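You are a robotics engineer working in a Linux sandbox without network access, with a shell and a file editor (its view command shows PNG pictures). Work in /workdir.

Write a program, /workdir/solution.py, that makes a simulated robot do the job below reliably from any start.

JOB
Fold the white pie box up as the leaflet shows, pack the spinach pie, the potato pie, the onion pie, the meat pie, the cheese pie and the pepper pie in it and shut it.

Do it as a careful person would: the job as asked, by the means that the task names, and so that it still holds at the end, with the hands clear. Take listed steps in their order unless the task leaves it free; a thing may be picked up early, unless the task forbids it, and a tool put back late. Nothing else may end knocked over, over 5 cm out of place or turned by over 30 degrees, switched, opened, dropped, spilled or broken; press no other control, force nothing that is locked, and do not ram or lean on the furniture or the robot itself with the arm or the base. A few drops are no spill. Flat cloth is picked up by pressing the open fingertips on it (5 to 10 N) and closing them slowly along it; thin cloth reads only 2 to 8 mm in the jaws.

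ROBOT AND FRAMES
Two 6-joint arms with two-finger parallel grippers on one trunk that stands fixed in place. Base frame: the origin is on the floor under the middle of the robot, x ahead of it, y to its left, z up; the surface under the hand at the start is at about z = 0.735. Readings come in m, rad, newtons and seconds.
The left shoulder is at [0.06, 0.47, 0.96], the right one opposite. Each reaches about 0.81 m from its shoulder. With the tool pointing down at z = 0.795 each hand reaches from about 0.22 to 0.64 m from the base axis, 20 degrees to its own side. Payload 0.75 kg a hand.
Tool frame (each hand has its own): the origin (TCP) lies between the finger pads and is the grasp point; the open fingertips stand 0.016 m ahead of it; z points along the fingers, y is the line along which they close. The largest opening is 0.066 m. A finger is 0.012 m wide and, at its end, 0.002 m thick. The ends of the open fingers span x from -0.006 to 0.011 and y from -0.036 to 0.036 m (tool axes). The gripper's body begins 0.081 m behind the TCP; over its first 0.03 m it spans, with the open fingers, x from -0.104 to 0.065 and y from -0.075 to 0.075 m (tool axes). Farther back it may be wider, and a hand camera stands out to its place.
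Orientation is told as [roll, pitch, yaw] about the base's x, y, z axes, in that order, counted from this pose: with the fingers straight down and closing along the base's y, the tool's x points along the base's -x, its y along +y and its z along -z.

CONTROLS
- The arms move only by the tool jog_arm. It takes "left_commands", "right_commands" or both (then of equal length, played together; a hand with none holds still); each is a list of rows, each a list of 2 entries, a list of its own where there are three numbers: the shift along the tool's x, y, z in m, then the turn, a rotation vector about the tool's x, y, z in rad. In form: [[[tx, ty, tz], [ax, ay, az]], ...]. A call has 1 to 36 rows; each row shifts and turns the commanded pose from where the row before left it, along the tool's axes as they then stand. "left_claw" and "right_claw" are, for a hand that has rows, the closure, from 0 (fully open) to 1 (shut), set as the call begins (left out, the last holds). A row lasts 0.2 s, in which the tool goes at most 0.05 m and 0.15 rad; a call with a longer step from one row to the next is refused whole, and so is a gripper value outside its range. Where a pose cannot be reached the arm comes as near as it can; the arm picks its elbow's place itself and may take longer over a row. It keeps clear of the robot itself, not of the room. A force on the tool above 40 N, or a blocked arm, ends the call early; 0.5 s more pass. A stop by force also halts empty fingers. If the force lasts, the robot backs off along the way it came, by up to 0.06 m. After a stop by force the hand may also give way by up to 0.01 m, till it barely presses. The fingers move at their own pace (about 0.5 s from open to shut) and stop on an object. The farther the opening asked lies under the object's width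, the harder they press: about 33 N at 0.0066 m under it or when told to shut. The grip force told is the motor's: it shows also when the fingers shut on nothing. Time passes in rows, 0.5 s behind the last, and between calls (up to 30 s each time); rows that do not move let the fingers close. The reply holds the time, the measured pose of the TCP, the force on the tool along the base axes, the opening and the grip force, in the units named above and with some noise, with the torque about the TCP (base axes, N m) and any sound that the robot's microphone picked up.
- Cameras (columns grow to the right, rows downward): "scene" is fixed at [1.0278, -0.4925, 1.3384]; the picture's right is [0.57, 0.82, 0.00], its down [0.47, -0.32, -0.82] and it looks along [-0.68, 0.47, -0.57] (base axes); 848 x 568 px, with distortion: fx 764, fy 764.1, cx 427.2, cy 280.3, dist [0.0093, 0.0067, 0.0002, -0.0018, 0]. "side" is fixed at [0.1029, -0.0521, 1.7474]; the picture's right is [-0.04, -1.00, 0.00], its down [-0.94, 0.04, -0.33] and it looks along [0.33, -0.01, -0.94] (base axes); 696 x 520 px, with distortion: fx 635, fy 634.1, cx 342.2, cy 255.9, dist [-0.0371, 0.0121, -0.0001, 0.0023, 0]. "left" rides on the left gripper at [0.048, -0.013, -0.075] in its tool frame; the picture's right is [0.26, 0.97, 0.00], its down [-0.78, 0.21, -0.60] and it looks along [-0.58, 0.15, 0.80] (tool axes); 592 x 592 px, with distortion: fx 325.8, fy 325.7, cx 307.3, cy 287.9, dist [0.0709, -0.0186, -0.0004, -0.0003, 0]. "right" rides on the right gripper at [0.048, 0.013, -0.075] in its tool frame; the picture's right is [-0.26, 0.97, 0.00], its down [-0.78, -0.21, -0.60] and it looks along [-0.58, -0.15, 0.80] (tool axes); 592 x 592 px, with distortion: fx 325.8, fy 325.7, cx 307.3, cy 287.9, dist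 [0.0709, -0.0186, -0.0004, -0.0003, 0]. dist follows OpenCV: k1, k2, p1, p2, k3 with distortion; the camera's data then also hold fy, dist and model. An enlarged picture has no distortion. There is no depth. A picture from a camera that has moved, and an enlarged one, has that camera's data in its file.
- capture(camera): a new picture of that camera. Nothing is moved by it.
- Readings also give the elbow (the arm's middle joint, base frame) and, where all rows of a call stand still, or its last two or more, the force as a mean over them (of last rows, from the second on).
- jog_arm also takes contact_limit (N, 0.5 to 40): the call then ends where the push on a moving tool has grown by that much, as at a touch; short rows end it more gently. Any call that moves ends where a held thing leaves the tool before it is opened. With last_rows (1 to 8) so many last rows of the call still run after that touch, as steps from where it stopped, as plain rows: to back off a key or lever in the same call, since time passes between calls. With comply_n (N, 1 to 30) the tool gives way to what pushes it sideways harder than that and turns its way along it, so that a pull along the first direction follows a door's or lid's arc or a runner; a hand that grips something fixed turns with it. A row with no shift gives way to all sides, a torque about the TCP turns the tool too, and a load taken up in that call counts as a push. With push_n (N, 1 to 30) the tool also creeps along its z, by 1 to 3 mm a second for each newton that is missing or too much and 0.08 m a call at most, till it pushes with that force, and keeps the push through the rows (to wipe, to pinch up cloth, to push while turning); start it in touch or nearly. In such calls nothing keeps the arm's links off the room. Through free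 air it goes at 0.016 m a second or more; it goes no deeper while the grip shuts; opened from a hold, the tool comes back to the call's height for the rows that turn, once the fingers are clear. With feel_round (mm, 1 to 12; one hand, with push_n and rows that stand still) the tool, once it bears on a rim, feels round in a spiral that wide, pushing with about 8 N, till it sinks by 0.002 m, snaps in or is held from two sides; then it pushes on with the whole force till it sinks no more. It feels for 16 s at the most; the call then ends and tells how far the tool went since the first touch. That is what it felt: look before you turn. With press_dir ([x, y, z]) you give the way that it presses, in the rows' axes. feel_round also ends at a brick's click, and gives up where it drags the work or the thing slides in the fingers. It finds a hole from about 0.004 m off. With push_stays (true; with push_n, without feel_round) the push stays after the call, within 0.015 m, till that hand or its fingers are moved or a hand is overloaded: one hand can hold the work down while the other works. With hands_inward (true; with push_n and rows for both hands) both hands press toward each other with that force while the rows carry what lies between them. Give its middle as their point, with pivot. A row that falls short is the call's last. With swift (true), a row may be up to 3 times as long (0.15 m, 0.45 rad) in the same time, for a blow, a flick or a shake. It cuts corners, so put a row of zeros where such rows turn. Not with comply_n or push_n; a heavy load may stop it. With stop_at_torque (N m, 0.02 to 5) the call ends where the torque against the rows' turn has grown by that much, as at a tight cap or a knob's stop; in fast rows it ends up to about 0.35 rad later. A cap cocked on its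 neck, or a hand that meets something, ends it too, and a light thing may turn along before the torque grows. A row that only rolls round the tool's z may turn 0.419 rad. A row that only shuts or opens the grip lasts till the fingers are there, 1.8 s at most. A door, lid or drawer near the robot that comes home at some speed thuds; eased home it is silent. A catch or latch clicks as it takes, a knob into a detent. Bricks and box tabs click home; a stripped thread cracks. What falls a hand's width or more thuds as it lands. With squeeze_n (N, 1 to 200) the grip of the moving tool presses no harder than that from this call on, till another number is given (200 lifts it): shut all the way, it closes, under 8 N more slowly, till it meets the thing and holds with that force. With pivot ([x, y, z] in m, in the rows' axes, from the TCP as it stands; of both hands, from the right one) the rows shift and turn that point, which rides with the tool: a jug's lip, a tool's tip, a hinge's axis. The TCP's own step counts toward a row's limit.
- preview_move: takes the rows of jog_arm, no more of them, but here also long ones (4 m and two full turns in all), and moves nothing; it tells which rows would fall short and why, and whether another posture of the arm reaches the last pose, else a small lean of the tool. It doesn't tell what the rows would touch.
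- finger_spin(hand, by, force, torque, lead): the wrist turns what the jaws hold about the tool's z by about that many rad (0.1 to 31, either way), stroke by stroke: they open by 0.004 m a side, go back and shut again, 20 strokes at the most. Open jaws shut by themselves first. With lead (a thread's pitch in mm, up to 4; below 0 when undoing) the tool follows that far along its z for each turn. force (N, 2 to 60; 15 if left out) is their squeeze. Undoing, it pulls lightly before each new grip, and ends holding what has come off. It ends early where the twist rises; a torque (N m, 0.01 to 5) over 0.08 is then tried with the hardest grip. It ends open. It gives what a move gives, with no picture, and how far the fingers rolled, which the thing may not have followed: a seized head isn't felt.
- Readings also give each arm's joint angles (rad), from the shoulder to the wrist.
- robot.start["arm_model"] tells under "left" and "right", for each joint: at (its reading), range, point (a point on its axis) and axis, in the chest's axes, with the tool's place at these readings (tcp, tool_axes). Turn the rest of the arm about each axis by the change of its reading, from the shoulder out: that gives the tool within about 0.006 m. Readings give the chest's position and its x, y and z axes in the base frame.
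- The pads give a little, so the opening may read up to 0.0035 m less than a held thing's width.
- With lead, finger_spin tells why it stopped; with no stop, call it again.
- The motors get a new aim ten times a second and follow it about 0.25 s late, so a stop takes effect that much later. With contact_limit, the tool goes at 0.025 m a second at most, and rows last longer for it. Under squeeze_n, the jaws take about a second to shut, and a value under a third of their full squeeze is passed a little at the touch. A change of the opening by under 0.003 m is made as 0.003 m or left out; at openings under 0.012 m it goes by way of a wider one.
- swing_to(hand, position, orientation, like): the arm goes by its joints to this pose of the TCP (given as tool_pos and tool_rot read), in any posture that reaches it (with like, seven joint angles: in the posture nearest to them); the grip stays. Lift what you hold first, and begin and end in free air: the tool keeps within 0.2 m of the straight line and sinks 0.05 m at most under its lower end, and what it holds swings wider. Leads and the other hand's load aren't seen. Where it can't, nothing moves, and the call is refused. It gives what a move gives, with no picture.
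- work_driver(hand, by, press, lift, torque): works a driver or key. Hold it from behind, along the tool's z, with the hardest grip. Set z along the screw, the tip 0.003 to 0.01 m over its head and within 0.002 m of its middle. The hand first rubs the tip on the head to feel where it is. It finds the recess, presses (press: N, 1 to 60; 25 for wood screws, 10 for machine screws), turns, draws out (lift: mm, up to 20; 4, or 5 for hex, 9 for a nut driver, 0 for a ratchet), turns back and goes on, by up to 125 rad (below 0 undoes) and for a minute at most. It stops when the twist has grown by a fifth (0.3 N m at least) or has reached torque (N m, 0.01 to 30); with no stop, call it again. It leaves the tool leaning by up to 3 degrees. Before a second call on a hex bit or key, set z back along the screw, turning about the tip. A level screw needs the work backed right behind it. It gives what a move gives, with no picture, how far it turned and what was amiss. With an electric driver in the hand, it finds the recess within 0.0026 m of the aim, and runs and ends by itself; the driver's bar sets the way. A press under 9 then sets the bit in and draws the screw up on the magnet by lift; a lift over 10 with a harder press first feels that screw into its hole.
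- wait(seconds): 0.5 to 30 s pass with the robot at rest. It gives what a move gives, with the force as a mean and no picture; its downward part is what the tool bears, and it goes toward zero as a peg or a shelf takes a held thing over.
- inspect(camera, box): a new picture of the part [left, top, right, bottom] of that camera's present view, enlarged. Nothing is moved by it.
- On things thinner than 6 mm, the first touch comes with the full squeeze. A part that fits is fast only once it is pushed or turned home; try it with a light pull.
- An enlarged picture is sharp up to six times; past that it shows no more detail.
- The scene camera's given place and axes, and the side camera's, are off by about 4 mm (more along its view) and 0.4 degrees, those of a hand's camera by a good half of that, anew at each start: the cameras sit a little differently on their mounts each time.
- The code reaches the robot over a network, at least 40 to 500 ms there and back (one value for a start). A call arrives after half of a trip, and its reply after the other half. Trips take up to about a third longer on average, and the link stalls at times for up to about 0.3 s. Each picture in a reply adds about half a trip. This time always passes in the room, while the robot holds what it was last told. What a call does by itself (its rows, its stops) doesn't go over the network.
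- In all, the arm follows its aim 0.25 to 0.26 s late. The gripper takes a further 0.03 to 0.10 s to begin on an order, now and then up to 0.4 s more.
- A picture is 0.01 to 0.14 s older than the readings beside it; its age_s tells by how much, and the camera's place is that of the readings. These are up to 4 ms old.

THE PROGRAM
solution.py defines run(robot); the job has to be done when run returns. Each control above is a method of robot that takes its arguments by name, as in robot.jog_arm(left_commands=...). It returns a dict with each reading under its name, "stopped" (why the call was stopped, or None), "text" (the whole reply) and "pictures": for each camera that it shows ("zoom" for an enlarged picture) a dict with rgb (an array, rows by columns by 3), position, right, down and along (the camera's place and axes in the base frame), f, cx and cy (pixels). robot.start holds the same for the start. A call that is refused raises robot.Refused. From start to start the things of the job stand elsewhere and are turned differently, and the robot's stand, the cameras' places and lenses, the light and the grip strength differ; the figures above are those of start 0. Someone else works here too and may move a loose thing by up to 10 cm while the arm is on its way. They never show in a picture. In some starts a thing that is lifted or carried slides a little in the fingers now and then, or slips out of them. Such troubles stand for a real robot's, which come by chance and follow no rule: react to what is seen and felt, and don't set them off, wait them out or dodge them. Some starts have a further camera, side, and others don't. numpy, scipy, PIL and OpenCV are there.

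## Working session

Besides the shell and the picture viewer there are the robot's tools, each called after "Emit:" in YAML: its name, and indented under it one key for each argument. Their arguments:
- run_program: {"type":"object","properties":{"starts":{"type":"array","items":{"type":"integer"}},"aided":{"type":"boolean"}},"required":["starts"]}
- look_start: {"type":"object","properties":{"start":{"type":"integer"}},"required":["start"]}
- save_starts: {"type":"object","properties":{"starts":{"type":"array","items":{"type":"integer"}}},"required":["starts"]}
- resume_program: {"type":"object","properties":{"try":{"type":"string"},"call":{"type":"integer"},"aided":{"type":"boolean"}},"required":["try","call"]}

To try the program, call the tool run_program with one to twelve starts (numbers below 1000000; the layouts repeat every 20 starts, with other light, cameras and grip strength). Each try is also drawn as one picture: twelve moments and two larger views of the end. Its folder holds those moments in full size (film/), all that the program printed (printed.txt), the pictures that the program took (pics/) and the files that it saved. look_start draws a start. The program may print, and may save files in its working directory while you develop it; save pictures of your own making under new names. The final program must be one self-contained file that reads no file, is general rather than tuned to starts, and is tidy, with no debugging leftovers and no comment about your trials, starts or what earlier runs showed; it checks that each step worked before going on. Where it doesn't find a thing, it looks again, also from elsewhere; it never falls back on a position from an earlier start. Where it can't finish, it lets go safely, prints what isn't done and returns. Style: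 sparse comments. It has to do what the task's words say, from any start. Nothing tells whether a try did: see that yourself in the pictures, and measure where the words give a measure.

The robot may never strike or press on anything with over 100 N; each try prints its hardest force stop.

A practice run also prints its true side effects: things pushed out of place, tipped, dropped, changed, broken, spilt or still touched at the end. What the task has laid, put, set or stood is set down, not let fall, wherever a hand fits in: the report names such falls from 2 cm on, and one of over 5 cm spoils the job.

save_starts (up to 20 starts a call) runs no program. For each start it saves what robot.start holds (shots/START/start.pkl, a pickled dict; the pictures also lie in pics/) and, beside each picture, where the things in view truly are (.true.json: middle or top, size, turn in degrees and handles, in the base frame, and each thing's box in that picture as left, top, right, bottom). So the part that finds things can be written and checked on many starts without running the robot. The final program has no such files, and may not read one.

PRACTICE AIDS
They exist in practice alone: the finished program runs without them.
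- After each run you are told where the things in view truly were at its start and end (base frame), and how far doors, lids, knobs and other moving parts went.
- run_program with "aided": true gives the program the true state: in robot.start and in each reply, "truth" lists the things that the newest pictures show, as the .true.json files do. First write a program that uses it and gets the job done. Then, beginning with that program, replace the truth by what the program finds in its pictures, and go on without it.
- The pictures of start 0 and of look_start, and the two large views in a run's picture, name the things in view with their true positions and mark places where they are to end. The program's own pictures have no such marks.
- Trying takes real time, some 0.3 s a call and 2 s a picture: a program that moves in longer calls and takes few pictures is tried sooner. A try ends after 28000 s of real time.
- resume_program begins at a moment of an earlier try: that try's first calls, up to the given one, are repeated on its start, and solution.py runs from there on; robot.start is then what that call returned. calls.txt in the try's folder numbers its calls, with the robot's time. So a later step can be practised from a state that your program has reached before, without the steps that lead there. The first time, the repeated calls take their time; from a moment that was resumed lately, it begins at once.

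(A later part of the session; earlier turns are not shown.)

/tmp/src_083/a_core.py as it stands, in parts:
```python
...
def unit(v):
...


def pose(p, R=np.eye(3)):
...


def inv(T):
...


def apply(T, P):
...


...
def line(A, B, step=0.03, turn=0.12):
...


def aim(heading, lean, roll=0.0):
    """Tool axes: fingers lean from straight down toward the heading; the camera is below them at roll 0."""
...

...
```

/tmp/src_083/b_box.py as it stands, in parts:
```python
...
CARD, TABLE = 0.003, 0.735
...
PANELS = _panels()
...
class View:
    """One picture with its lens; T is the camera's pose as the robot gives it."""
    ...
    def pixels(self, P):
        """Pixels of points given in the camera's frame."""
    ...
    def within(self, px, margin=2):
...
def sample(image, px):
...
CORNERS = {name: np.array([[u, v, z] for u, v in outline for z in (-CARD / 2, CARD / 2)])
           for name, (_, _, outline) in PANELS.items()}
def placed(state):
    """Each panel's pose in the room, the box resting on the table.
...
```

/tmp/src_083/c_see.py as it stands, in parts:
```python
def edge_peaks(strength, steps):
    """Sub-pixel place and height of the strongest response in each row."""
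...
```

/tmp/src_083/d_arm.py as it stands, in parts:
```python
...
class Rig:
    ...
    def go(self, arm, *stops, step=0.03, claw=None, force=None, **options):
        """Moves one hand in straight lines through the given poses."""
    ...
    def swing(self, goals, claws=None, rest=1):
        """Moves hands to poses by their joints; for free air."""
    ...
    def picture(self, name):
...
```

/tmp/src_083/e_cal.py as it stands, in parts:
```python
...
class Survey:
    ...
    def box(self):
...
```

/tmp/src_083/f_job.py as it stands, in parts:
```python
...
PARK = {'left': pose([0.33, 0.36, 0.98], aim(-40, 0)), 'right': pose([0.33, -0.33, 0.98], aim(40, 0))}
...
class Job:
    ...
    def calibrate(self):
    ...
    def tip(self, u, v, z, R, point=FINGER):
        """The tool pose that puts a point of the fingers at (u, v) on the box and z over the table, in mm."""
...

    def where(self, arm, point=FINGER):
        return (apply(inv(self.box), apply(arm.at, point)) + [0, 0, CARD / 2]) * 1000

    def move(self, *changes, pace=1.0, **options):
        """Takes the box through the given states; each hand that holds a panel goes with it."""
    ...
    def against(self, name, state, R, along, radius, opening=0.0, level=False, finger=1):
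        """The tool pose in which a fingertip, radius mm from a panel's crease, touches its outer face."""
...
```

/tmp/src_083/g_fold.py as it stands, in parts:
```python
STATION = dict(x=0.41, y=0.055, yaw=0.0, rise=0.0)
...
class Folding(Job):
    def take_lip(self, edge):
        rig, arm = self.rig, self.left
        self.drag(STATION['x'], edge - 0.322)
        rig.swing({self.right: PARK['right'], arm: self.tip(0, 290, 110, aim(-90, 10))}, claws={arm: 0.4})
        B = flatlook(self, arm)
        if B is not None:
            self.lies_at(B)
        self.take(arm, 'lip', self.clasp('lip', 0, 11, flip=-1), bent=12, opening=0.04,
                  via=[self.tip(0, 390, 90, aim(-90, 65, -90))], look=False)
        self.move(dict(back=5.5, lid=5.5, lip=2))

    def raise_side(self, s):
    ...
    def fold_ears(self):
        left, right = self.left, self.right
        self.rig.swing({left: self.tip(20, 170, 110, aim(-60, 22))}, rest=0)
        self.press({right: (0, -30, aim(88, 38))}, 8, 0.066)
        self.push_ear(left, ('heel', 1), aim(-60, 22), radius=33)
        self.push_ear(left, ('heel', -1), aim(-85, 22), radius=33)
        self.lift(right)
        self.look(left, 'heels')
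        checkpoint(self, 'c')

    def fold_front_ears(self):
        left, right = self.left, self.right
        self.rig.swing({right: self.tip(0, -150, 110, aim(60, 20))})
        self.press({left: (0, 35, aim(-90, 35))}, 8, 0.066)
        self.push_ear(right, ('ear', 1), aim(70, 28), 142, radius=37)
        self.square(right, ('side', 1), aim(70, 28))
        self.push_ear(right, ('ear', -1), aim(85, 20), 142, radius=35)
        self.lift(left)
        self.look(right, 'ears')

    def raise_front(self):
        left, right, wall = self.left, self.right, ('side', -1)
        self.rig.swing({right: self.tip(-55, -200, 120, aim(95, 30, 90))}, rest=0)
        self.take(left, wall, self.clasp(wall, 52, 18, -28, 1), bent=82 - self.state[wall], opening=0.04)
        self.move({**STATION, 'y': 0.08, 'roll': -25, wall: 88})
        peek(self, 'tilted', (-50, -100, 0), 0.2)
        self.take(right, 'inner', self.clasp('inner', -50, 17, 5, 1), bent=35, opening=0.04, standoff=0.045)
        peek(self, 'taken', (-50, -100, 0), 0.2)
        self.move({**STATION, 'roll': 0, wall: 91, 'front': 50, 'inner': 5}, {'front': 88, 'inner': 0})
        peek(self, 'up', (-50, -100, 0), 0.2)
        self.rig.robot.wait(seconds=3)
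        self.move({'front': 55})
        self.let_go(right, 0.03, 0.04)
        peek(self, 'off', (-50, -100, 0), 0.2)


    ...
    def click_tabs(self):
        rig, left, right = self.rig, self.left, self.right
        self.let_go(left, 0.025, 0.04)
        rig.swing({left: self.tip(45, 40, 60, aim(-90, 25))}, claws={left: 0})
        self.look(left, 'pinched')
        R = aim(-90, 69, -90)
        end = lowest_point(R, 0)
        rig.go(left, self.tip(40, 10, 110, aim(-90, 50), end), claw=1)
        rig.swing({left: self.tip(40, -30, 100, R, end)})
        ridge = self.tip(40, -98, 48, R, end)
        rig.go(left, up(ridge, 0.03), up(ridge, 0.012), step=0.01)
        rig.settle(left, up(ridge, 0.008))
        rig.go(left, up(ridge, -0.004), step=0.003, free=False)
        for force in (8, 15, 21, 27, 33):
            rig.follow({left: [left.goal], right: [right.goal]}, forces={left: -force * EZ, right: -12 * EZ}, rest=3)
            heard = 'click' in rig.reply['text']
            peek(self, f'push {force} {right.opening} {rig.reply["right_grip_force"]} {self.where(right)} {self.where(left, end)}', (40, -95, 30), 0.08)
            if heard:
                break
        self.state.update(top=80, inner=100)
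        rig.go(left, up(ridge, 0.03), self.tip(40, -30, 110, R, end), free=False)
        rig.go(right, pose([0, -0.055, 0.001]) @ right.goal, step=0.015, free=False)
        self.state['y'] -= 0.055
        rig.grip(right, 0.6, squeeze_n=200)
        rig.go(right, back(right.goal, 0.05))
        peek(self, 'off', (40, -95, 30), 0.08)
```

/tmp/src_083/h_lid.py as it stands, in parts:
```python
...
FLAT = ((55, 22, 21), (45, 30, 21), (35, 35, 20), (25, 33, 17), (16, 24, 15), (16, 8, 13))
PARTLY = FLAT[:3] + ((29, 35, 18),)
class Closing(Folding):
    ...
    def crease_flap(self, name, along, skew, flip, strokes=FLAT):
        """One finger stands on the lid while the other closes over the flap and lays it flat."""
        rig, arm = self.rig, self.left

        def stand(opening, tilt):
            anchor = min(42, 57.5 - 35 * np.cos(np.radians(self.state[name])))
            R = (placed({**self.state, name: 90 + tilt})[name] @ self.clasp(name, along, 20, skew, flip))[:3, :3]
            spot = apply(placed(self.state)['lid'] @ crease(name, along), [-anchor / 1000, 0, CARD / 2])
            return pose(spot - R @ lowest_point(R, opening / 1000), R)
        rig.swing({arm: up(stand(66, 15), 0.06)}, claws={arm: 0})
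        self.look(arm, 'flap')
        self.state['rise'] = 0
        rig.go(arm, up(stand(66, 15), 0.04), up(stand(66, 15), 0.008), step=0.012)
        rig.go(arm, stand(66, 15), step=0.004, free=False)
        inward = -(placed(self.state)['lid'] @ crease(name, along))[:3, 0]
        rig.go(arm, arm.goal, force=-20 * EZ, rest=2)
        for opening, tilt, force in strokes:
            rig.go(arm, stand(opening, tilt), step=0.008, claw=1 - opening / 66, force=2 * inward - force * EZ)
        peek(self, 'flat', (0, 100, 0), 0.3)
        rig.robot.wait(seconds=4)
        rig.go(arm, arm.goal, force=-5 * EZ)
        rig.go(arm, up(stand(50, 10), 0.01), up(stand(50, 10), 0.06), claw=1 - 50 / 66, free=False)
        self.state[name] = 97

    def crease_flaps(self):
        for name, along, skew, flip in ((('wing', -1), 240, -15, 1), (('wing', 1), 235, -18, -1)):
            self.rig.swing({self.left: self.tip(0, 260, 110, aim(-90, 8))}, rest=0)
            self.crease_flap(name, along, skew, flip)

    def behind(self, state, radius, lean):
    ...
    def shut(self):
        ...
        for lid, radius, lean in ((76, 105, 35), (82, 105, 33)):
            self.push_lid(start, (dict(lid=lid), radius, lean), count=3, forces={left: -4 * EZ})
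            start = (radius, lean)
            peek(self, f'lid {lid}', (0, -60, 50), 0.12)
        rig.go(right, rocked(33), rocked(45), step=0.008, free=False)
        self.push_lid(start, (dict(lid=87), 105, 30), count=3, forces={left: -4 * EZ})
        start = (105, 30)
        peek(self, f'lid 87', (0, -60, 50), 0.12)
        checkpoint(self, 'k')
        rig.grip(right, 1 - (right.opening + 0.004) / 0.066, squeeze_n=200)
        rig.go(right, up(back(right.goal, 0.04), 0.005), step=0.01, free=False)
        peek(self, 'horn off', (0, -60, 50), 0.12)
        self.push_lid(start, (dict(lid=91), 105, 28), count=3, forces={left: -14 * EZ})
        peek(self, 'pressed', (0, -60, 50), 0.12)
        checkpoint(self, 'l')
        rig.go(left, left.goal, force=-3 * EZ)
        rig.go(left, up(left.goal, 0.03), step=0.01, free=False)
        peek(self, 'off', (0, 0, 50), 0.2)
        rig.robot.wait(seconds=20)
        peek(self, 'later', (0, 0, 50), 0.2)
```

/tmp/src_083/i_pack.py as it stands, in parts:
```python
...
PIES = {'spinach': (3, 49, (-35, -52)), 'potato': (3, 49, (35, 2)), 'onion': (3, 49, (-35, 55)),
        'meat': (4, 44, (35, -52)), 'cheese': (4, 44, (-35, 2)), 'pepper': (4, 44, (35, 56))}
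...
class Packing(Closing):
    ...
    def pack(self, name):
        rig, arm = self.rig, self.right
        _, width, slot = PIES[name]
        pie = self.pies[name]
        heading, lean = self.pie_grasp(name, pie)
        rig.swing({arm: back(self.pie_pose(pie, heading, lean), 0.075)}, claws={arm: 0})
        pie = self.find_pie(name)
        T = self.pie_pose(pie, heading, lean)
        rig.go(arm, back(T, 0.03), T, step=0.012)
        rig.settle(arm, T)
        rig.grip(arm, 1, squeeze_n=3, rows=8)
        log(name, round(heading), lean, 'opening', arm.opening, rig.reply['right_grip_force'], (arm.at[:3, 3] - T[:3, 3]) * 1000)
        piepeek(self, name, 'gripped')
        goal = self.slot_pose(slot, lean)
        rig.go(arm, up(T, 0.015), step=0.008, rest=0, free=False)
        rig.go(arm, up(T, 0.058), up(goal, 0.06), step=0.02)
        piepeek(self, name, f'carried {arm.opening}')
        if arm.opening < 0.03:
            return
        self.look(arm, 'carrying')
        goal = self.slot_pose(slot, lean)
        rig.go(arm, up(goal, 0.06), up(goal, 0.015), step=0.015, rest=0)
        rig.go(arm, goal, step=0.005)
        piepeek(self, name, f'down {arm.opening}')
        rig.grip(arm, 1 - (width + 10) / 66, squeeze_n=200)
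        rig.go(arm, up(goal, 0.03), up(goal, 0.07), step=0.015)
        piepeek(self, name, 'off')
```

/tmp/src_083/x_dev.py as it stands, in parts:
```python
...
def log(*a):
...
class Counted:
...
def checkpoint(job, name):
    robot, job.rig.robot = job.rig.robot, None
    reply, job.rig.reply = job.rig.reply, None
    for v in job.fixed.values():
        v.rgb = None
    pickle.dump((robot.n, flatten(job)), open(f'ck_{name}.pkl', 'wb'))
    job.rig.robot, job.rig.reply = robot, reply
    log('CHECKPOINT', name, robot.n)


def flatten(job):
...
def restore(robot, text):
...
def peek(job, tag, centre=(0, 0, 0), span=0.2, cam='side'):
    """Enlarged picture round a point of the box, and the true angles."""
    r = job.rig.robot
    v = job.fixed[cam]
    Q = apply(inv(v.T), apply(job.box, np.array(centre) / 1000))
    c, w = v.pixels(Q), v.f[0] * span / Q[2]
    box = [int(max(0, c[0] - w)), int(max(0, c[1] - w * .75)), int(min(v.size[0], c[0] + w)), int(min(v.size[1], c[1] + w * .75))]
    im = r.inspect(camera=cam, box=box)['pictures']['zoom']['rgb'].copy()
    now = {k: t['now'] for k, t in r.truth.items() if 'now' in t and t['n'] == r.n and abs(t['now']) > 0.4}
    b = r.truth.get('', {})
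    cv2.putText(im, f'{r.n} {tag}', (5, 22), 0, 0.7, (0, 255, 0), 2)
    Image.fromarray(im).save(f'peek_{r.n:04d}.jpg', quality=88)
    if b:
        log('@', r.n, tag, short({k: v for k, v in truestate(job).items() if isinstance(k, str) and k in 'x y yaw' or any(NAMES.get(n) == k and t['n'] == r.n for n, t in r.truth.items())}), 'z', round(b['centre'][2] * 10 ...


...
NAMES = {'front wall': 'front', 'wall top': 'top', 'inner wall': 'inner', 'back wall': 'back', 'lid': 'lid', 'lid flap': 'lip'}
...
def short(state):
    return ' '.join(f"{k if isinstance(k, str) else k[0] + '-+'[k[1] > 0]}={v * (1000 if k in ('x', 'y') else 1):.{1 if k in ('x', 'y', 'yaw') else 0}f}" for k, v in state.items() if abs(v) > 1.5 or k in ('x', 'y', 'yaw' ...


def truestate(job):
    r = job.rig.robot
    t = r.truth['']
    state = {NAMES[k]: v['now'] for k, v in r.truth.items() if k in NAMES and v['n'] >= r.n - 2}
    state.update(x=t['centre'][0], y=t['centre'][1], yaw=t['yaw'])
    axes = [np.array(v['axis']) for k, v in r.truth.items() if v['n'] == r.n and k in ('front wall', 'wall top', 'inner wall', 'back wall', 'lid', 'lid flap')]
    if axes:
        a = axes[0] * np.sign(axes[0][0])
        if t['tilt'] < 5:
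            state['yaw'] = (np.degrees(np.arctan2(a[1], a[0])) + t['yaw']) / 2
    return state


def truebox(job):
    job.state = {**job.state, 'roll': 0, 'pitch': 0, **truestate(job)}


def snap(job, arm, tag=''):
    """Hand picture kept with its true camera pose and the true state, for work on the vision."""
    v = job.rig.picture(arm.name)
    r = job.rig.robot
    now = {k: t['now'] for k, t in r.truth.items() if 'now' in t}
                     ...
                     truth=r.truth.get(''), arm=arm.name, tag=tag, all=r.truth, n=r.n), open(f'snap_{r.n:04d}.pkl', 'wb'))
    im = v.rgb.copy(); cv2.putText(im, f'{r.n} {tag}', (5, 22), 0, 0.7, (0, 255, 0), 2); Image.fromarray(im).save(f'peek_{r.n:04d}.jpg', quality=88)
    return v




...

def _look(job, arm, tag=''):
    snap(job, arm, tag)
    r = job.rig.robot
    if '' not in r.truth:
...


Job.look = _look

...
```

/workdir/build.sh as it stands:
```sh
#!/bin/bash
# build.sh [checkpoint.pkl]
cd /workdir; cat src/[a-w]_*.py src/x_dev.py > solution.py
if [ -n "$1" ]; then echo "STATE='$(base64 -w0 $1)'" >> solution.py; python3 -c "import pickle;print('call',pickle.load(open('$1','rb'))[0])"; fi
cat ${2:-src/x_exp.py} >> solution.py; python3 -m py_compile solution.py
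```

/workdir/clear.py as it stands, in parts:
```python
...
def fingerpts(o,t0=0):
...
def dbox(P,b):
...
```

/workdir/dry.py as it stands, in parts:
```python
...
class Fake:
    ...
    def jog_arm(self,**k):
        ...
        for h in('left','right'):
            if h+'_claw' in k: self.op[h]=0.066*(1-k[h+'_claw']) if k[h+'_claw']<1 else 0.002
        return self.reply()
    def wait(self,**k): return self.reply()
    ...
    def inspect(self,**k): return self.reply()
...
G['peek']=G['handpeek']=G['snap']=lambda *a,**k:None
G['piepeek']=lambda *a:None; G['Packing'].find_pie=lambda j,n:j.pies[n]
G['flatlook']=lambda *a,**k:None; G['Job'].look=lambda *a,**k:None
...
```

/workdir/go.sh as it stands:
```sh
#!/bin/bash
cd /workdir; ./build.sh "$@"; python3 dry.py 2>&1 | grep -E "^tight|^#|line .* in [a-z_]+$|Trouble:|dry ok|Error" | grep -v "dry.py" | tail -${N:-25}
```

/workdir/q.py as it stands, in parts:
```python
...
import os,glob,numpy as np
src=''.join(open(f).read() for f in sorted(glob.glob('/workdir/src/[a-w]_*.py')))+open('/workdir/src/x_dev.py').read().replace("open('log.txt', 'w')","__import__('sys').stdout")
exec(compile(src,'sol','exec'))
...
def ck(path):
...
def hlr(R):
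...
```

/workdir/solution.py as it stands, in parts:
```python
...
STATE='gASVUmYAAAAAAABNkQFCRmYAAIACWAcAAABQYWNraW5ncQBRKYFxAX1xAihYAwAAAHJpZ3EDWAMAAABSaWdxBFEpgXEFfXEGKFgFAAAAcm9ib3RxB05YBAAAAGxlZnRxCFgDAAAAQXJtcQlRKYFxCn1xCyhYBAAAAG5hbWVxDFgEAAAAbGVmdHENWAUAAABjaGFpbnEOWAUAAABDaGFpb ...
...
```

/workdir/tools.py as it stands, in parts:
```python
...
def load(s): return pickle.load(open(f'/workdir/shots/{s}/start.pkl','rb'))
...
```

```bash
cd /workdir && cat >> src/c_see.py <<'E'


def table_edge(view, camera):
    """The y at which the table top ends on the left, or None."""
    xs, ys = np.arange(0.31, 0.56, 0.003), np.arange(0.25, 0.6, 0.001)
    Q = apply(inv(camera), np.stack(list(np.meshgrid(ys, xs))[::-1] + [np.full((len(xs), len(ys)), TABLE)], -1))
    px = view.pixels(Q)
    rgb = sample(cv2.GaussianBlur(view.rgb, (0, 0), 1), px).astype(np.float32) + 4
    woody, lit = np.log(rgb[..., 0] / rgb[..., 2]), view.within(px) & (rgb[..., 0] > 50)
    drop = np.clip(woody[:, :-6] - woody[:, 6:], 0, 1) * lit[:, :-6] * lit[:, 6:] * (woody[:, :-6] > 0.7)
    at, height = edge_peaks(np.sqrt(drop).mean(0)[None], ys[3:-3])
    return at[0] if height[0] > 0.2 else None
E
python3 - <<'E'
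s=open('/workdir/src/x_dev.py').read()
a=s.index("def truestate(job):"); b=s.index("def truebox(job):")
s=s[:a]+'''def truestate(job, truth=None, n=None):
    if truth is None:
        truth, n = job.rig.robot.truth, job.rig.robot.n
    t = truth['']
    state = {NAMES[k]: v['now'] for k, v in truth.items() if k in NAMES and v['n'] >= n - 4}
    base = {**job.state, **state}
    parts = [(NAMES[k], np.array(v['pivot'])) for k, v in truth.items() if k in NAMES and v['n'] >= t['n'] - 3 and
             (NAMES[k] in ('front', 'top', 'inner', 'back', 'lid', 'lip') or NAMES[k][0] == 'side')]
    keys = ('x', 'y', 'yaw', 'roll', 'pitch')

    def misfit(x):
        F = placed({**base, **dict(zip(keys, x)), 'rise': x[5]})
        R = F['floor'][:3, :3]
        return np.r_[np.concatenate([F['floor'][:3, 3] - t['centre']] + [apply(F[k], PANELS[k][1][0]) - p for k, p in parts]) * 1000,
                     (x[2] - t['yaw']) * (t['tilt'] < 30), (np.degrees(np.arccos(min(1, R[2, 2]))) - t['tilt']) * (t['tilt'] > 0), np.array(x[3:5]) * (3 if t['tilt'] == 0 else 0.001)]
    x = least_squares(misfit, [*t['centre'][:2], t['yaw'], base.get('roll', 0) + .01, base.get('pitch', 0) + .01, 0], x_scale=[.001, .001, 1, 1, 1, .001], max_nfev=12).x
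    state.update(zip(keys, x), rise=x[5] if x[5] > 0.0015 else 0)
    if t['tilt'] == 0:
        state.update(roll=0, pitch=0)
    return state


'''+s[b:]
a=s.index("def _look(job, arm"); b=s.index("Job.look = _look")
s=s[:a]+'''def zoomed(job, cam):
    v = job.fixed[cam]
    px = v.pixels(apply(inv(v.T), np.vstack([apply(F, CORNERS[k]) for k, F in placed(job.state).items()])))
    lo, hi = np.maximum(px.min(0) - 25, 0), np.minimum(px.max(0) + 25, v.size)
    return View(job.rig.robot.inspect(camera=cam, box=[int(a) for a in (*lo, *hi)])['pictures']['zoom'])


def record(job, arm, tag):
    r, views = job.rig.robot, {}
    for a in job.rig.arms:
        views[a.name] = (job.rig.picture(a.name), a.camera)
    for cam in job.fixed:
        v = zoomed(job, cam)
        views[cam] = (v, v.T)
    new = truestate(job) if '' in r.truth else {}
    pickle.dump(dict(views={k: dict(png=cv2.imencode('.png', v.rgb)[1], f=v.f, c=v.c, dist=v.dist, T=v.T, camera=T) for k, (v, T) in views.items()},
                     arm=arm.name, tag=tag, n=r.n, state=dict(job.state), true=new, all=r.truth, held={a.name: h for a, h in job.held.items()},
                     hands={a.name: (a.at, a.opening) for a in job.rig.arms}), open(f'rec_{r.n:04d}.pkl', 'wb'))
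    return new


def _look(job, arm, tag=''):
    new = record(job, arm, tag)
    change = {k: v - job.state.get(k, 0) for k, v in new.items()}
    job.state = {**job.state, **new}
    log('look', job.rig.robot.n, tag, 'CHANGE', short(change))


'''+s[b:]
s=s.replace("    r = job.rig.robot\n    v = job.fixed[cam]\n    Q","    r = job.rig.robot\n    cam = cam if cam in job.fixed else 'scene'\n    v = job.fixed[cam]\n    Q")
s=s.replace("""    for v in job.fixed.values():
        v.rgb = None
""","""    for v in job.fixed.values():
        v.rgb = None
""")
s=s.replace("    im = v.rgb.copy(); cv2.putText(im, f'{r.n} {tag}', (5, 22), 0, 0.7, (0, 255, 0), 2); Image.fromarray(im).save(f'peek_{r.n:04d}.jpg', quality=88)\n","")
s=s.replace("if abs(v) > 1.5 or k in ('x', 'y', 'yaw'))","if abs(v) > 1.5 or k in ('x', 'y', 'yaw'))")
open('/workdir/src/x_dev.py','w').write(s)

s=open('/workdir/src/h_lid.py').read()
s=s.replace("self.state[name] = 97\n","self.state[name] = 97 if strokes is FLAT else 70\n")
s=s.replace('''        for name, along, skew, flip in ((('wing', -1), 240, -15, 1), (('wing', 1), 235, -18, -1)):
            self.rig.swing({self.left: self.tip(0, 260, 110, aim(-90, 8))}, rest=0)
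            self.crease_flap(name, along, skew, flip)
''','''        for name, along, skew, flip, strokes in ((('wing', -1), 240, -15, 1, FLAT), (('wing', 1), 235, -18, -1, FLAT),
                                                 ('lip', 0, 0, 1, PARTLY)):
            self.overlook(self.left, 240)
            self.crease_flap(name, along, skew, flip, strokes)
        self.overlook(self.left, 240)
''')
s=s.replace("        checkpoint(self, 'k')\n","").replace("        checkpoint(self, 'l')\n","")
s=s.replace("rig.robot.wait(seconds=20)","rig.robot.wait(seconds=5)")
open('/workdir/src/h_lid.py','w').write(s)
s=open('/workdir/src/g_fold.py').read()
s=s.replace("        self.look(left, 'heels')\n        checkpoint(self, 'c')\n","        self.overlook(left, 60)\n")
s=s.replace("        self.look(right, 'ears')\n","        self.overlook(right, -60)\n")
s=s.replace("    def take_lip(self, edge):\n        rig, arm = self.rig, self.left\n","""    def take_lip(self):
        rig, arm = self.rig, self.left
        rig.swing({self.right: PARK['right'], arm: pose([0.36, 0.33, 0.95], aim(10, 5))})
        edge = table_edge(snap(self, arm, 'edge'), arm.camera)
        log('edge', edge)
""")
open('/workdir/src/g_fold.py','w').write(s)
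s=open('/workdir/src/f_job.py').read()
s=s.replace('''    def where(self''','''    def overlook(self, arm, v):
        """Looks down on the box from over its middle line."""
        heading = -20 if arm is self.left else 45
        R = aim(heading, 10)
        self.rig.swing({arm: self.tip(0, v, 0, R, apply(arm.mount, unit([0, -0.38, 1]) * 0.3))}, claws={arm: 0})
        self.look(arm, 'over')

    def where(self''')
open('/workdir/src/f_job.py','w').write(s)
s=open('/workdir/src/i_pack.py').read()
s=s.replace("        if arm.opening < 0.03:\n            return\n        self.look(arm, 'carrying')\n","        if arm.opening < 0.03:\n            return\n        if name in ('spinach', 'pepper'):\n            self.look(arm, 'carrying')\n")
open('/workdir/src/i_pack.py','w').write(s)
E
cat > src/x_exp.py <<'E'


def experiment(robot):
    if 'STATE' in globals():
        job = self = restore(robot, STATE)
    else:
        job = self = Packing(Counted(robot))
        self.pies = {t['name'][:-4]: np.array([*t['centre'][:2], t['foot_top_z'][0], t['yaw']]) for t in robot.start['truth'] if t['name'][:-4] in PIES}
        self.done = 0
    job.__class__ = Packing; rig = job.rig

    def sides():
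        self.raise_side(-1); self.rig.swing({self.right: PARK['right']}); self.overlook(self.left, 60); self.rig.swing({self.left: PARK['left']})

    def cal():
        self.calibrate(); self.rig.swing({self.right: PARK['right']}); self.overlook(self.left, 60)

    def pies():
        self.rig.swing({self.right: pose([0.42, -0.29, 0.95], aim(10, 10))}, claws={self.right: 0})
        snap(self, self.right, 'tray')
        self.overlook(self.right, -20)
        for name in PIES:
            self.pack(name)
        self.overlook(self.right, -20)

    def end():
        self.rig.swing({self.left: PARK['left']})
        self.overlook(self.right, -20)
    steps = [cal, self.take_lip, lambda: self.raise_side(1), sides, self.fold_ears, self.fold_front_ears, self.raise_front, self.roll_front, self.click_tabs,
             lambda: self.overlook(self.left, 40), self.bend_flaps, self.crease_flaps, self.raise_lid, pies, self.shut, end]
    for k in range(getattr(self, 'done', 0), len(steps)):
        log('STEP', k)
        steps[k]()
        self.done = k + 1
        checkpoint(self, f'{k + 1:02d}')
E
python3 - <<'E'
import sys; sys.path.insert(0,'/workdir')
exec(open('/workdir/q.py').read())
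from tools import load
print([ (lambda v:(lambda e: e and round(e*1000))(table_edge(v,v.T)))(View(load(s)['pictures']['side'])) for s in range(20)])
import pickle,base64
j=ck('/workdir/runs/007_start13/ck_cal.pkl'); j.done=1; j.pies={k: np.array([x / 1000, y / 1000, .739, a]) for k, (x, y, a) in dict(spinach=(407, -229, -99), potato=(487, -234, -90), onion=(567, -239, -81), meat=(406, -310, -99), cheese=(486, -314, -90), pepper=(566, -319, -81)).items()}
j.rig.robot=None; j.rig.reply=None
pickle.dump((31,flatten(j)),open('/tmp/ck_dry.pkl','wb'))
E
sed -i "s/^G\['piepeek'\]/G['table_edge']=lambda *a:0.415; G['piepeek']/" dry.py; sed -i "s/if h+'_claw' in k: self.op\[h\]=0.066\*(1-k\[h+'_claw'\]) if k\[h+'_claw'\]<1 else 0.002/if h+'_claw' in k: self.op[h]=0.066*(1-k[h+'_claw']) if k[h+'_claw']<1 else 0.04 if k.get('squeeze_n')==3 else 0.002/" dry.py; N=70 ./go.sh /tmp/ck_dry.pkl | grep -v "pack:.*{'rtray': [-0-9]*}"
```

```text
[425, 371, 408, 423, None, 358, 464, 471, 469, 412, 423, None, 422, 415, 470, 412, 420, 418, 417, None]
call 31
tight take:773 take_lip:838 {'lFINGERTABLE': -17}
tight take:774 take_lip:838 {'lFINGERTABLE': -5}
tight take_lip:840 experiment:1463 {'lFINGERTABLE': 2}
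tight raise_side:846 <lambda>:1459 {'ltab': 10}
tight raise_side:848 <lambda>:1459 {'rbox': 3}
tight raise_side:855 <lambda>:1459 {'ltab': 10}
tight raise_side:859 sides:1443 {'rtab': 5, 'rbox': 4}
tight take:773 raise_front:917 {'lsing': 9}
tight take:774 raise_front:917 {'lsing': 9}
tight roll_front:941 experiment:1463 {'rtray': -1}
tight roll_front:944 experiment:1463 {'rtray': 9}
tight click_tabs:967 experiment:1463 {'ltab': 11}
tight click_tabs:969 experiment:1463 {'ltab': 11}
tight click_tabs:969 experiment:1463 {'ltab': 11}
tight click_tabs:969 experiment:1463 {'ltab': 11}
tight click_tabs:969 experiment:1463 {'ltab': 11}
tight click_tabs:969 experiment:1463 {'ltab': 11}
tight overlook:728 <lambda>:1460 {'hands': 5}
tight take:770 bend_flaps:999 {'lstand': 10}
tight take:773 bend_flaps:999 {'lstand': 8}
tight crease_flap:1030 crease_flaps:1037 {'lFINGERTABLE': 0}
tight raise_lid:1060 experiment:1463 {'jump': np.float64(0.34)}
tight push_lid:1053 raise_lid:1077 {'lbox': -23}
tight pack:1161 pies:1453 {'rtray': -17, 'rstand': 5}
tight pack:1163 pies:1453 {'rtray': -17, 'rstand': 5}
tight pack:1167 pies:1453 {'rtray': -17, 'rstand': 8}
tight shut:1087 experiment:1463 {'rtray': 6}
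dry ok 269 calls 2155 rows
```

```bash
cd /workdir && sed -i 's/lambda: self.overlook(self.left, 40), self.bend_flaps/lambda: (self.rig.swing({self.right: PARK["right"]}), self.overlook(self.left, 40), self.rig.swing({self.right: self.tip(-92, 0, 130, aim(90, 25))})), self.bend_flaps/' src/x_exp.py && python3 - <<'E'
exec(open('q.py').read())
import clear
j=ck('runs/046_start13/ck_e.pkl'); self=j
print(short(j.state))
def push(front, bend, lean, radius):
    state = {**self.state, 'front': front, 'top': bend * 0.75, 'inner': bend * 0.25}
    return self.against('inner', state, self.box[:3, :3] @ aim(90, lean, 90), -45, radius, 0.04)
for f in (39,51):
  for lean in (40,35):
    T=pose([0,-.012,0])@push(f,0,lean,21)
    P=np.vstack([apply(T,clear.BODYP),apply(T,clear.fingerpts(.04))]); d=clear.dbox(P,clear.TRAY); print(f,lean,d.min()*1000,P[d.argmin()]*1000, d.argmin()<len(clear.BODYP))
print(j.right.at[:3,3]*1000,hlr(j.right.at))
P=np.vstack([apply(j.right.at,clear.BODYP),apply(j.right.at,clear.fingerpts(.04))]); d=clear.dbox(P,clear.TRAY); print(d.min()*1000,P[d.argmin()]*1000)
E
```

```text
x=410.0 y=55.0 yaw=0.0 front=55 ear-=86 heel+=99 heel-=91 ear+=82 side+=81 side-=91
39 40 -15.940286285655914 [ 375.4 -168.   749.1] False
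39 35 -16.432768912634454 [ 374.  -167.7  748.6] False
51 40 -0.6208394428535158 [ 374.  -151.3  764.4] False
51 35 -0.7007342289241381 [ 372.6 -151.3  764.3] False
[ 366.1 -111.3  838.6] [98. 35. 96.]
56.47744318720736 [ 366.5 -120.   812.8]
```

```bash
cd /workdir && python3 - <<'E'
s=open('src/g_fold.py').read()
s=s.replace("self.move({**STATION, 'roll': 0, wall: 91, 'front': 50","self.move({**STATION, 'y': 0.08, 'roll': 0, wall: 91, 'front': 50")
s=s.replace("""        rig.go(right, pose([0, -0.055, 0.001]) @ right.goal, step=0.015, free=False)
        self.state['y'] -= 0.055
""","""        rig.go(right, pose([0, -self.state['y'], 0.001]) @ right.goal, step=0.015, free=False)
        self.state['y'] = 0.0
""")
open('src/g_fold.py','w').write(s)
E
N=70 ./go.sh /tmp/ck_dry.pkl | grep -v "pack:.*{'rtray': [-0-9]*}" | sed -n '9,$p'; ./build.sh
```

```text
tight take:773 raise_front:917 {'lsing': 9}
tight take:774 raise_front:917 {'lsing': 9}
tight roll_front:941 experiment:1463 {'rtray': 9}
tight click_tabs:967 experiment:1463 {'ltab': 11}
tight click_tabs:969 experiment:1463 {'ltab': 11}
tight click_tabs:969 experiment:1463 {'ltab': 11}
tight click_tabs:969 experiment:1463 {'ltab': 11}
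tight click_tabs:969 experiment:1463 {'ltab': 11}
tight click_tabs:969 experiment:1463 {'ltab': 11}
tight <lambda>:1460 experiment:1463 {'hands': -22}
tight bend_flaps:992 experiment:1463 {'hands': -24}
tight take:770 bend_flaps:999 {'lstand': 10}
tight take:773 bend_flaps:999 {'lstand': 8}
tight crease_flap:1030 crease_flaps:1037 {'lFINGERTABLE': 0}
tight raise_lid:1060 experiment:1463 {'jump': np.float64(0.34)}
tight push_lid:1053 raise_lid:1077 {'lbox': -23}
tight pack:1161 pies:1453 {'rtray': -17, 'rstand': 5}
tight pack:1163 pies:1453 {'rtray': -17, 'rstand': 5}
tight pack:1167 pies:1453 {'rtray': -17, 'rstand': 8}
tight shut:1087 experiment:1463 {'rtray': 6}
dry ok 271 calls 2170 rows
```

```bash
cd /workdir && sed -i 's/self.overlook(self.left, 40), self.rig.swing({self.right: self.tip(-92, 0, 130, aim(90, 25))}))/self.overlook(self.left, 40), self.rig.swing({self.left: self.tip(0, 250, 220, aim(-90, 30))}))/' src/x_exp.py; N=70 ./go.sh /tmp/ck_dry.pkl | grep "hands\|ok\|Trou"; ./build.sh
```

```text
dry ok 271 calls 2170 rows
```

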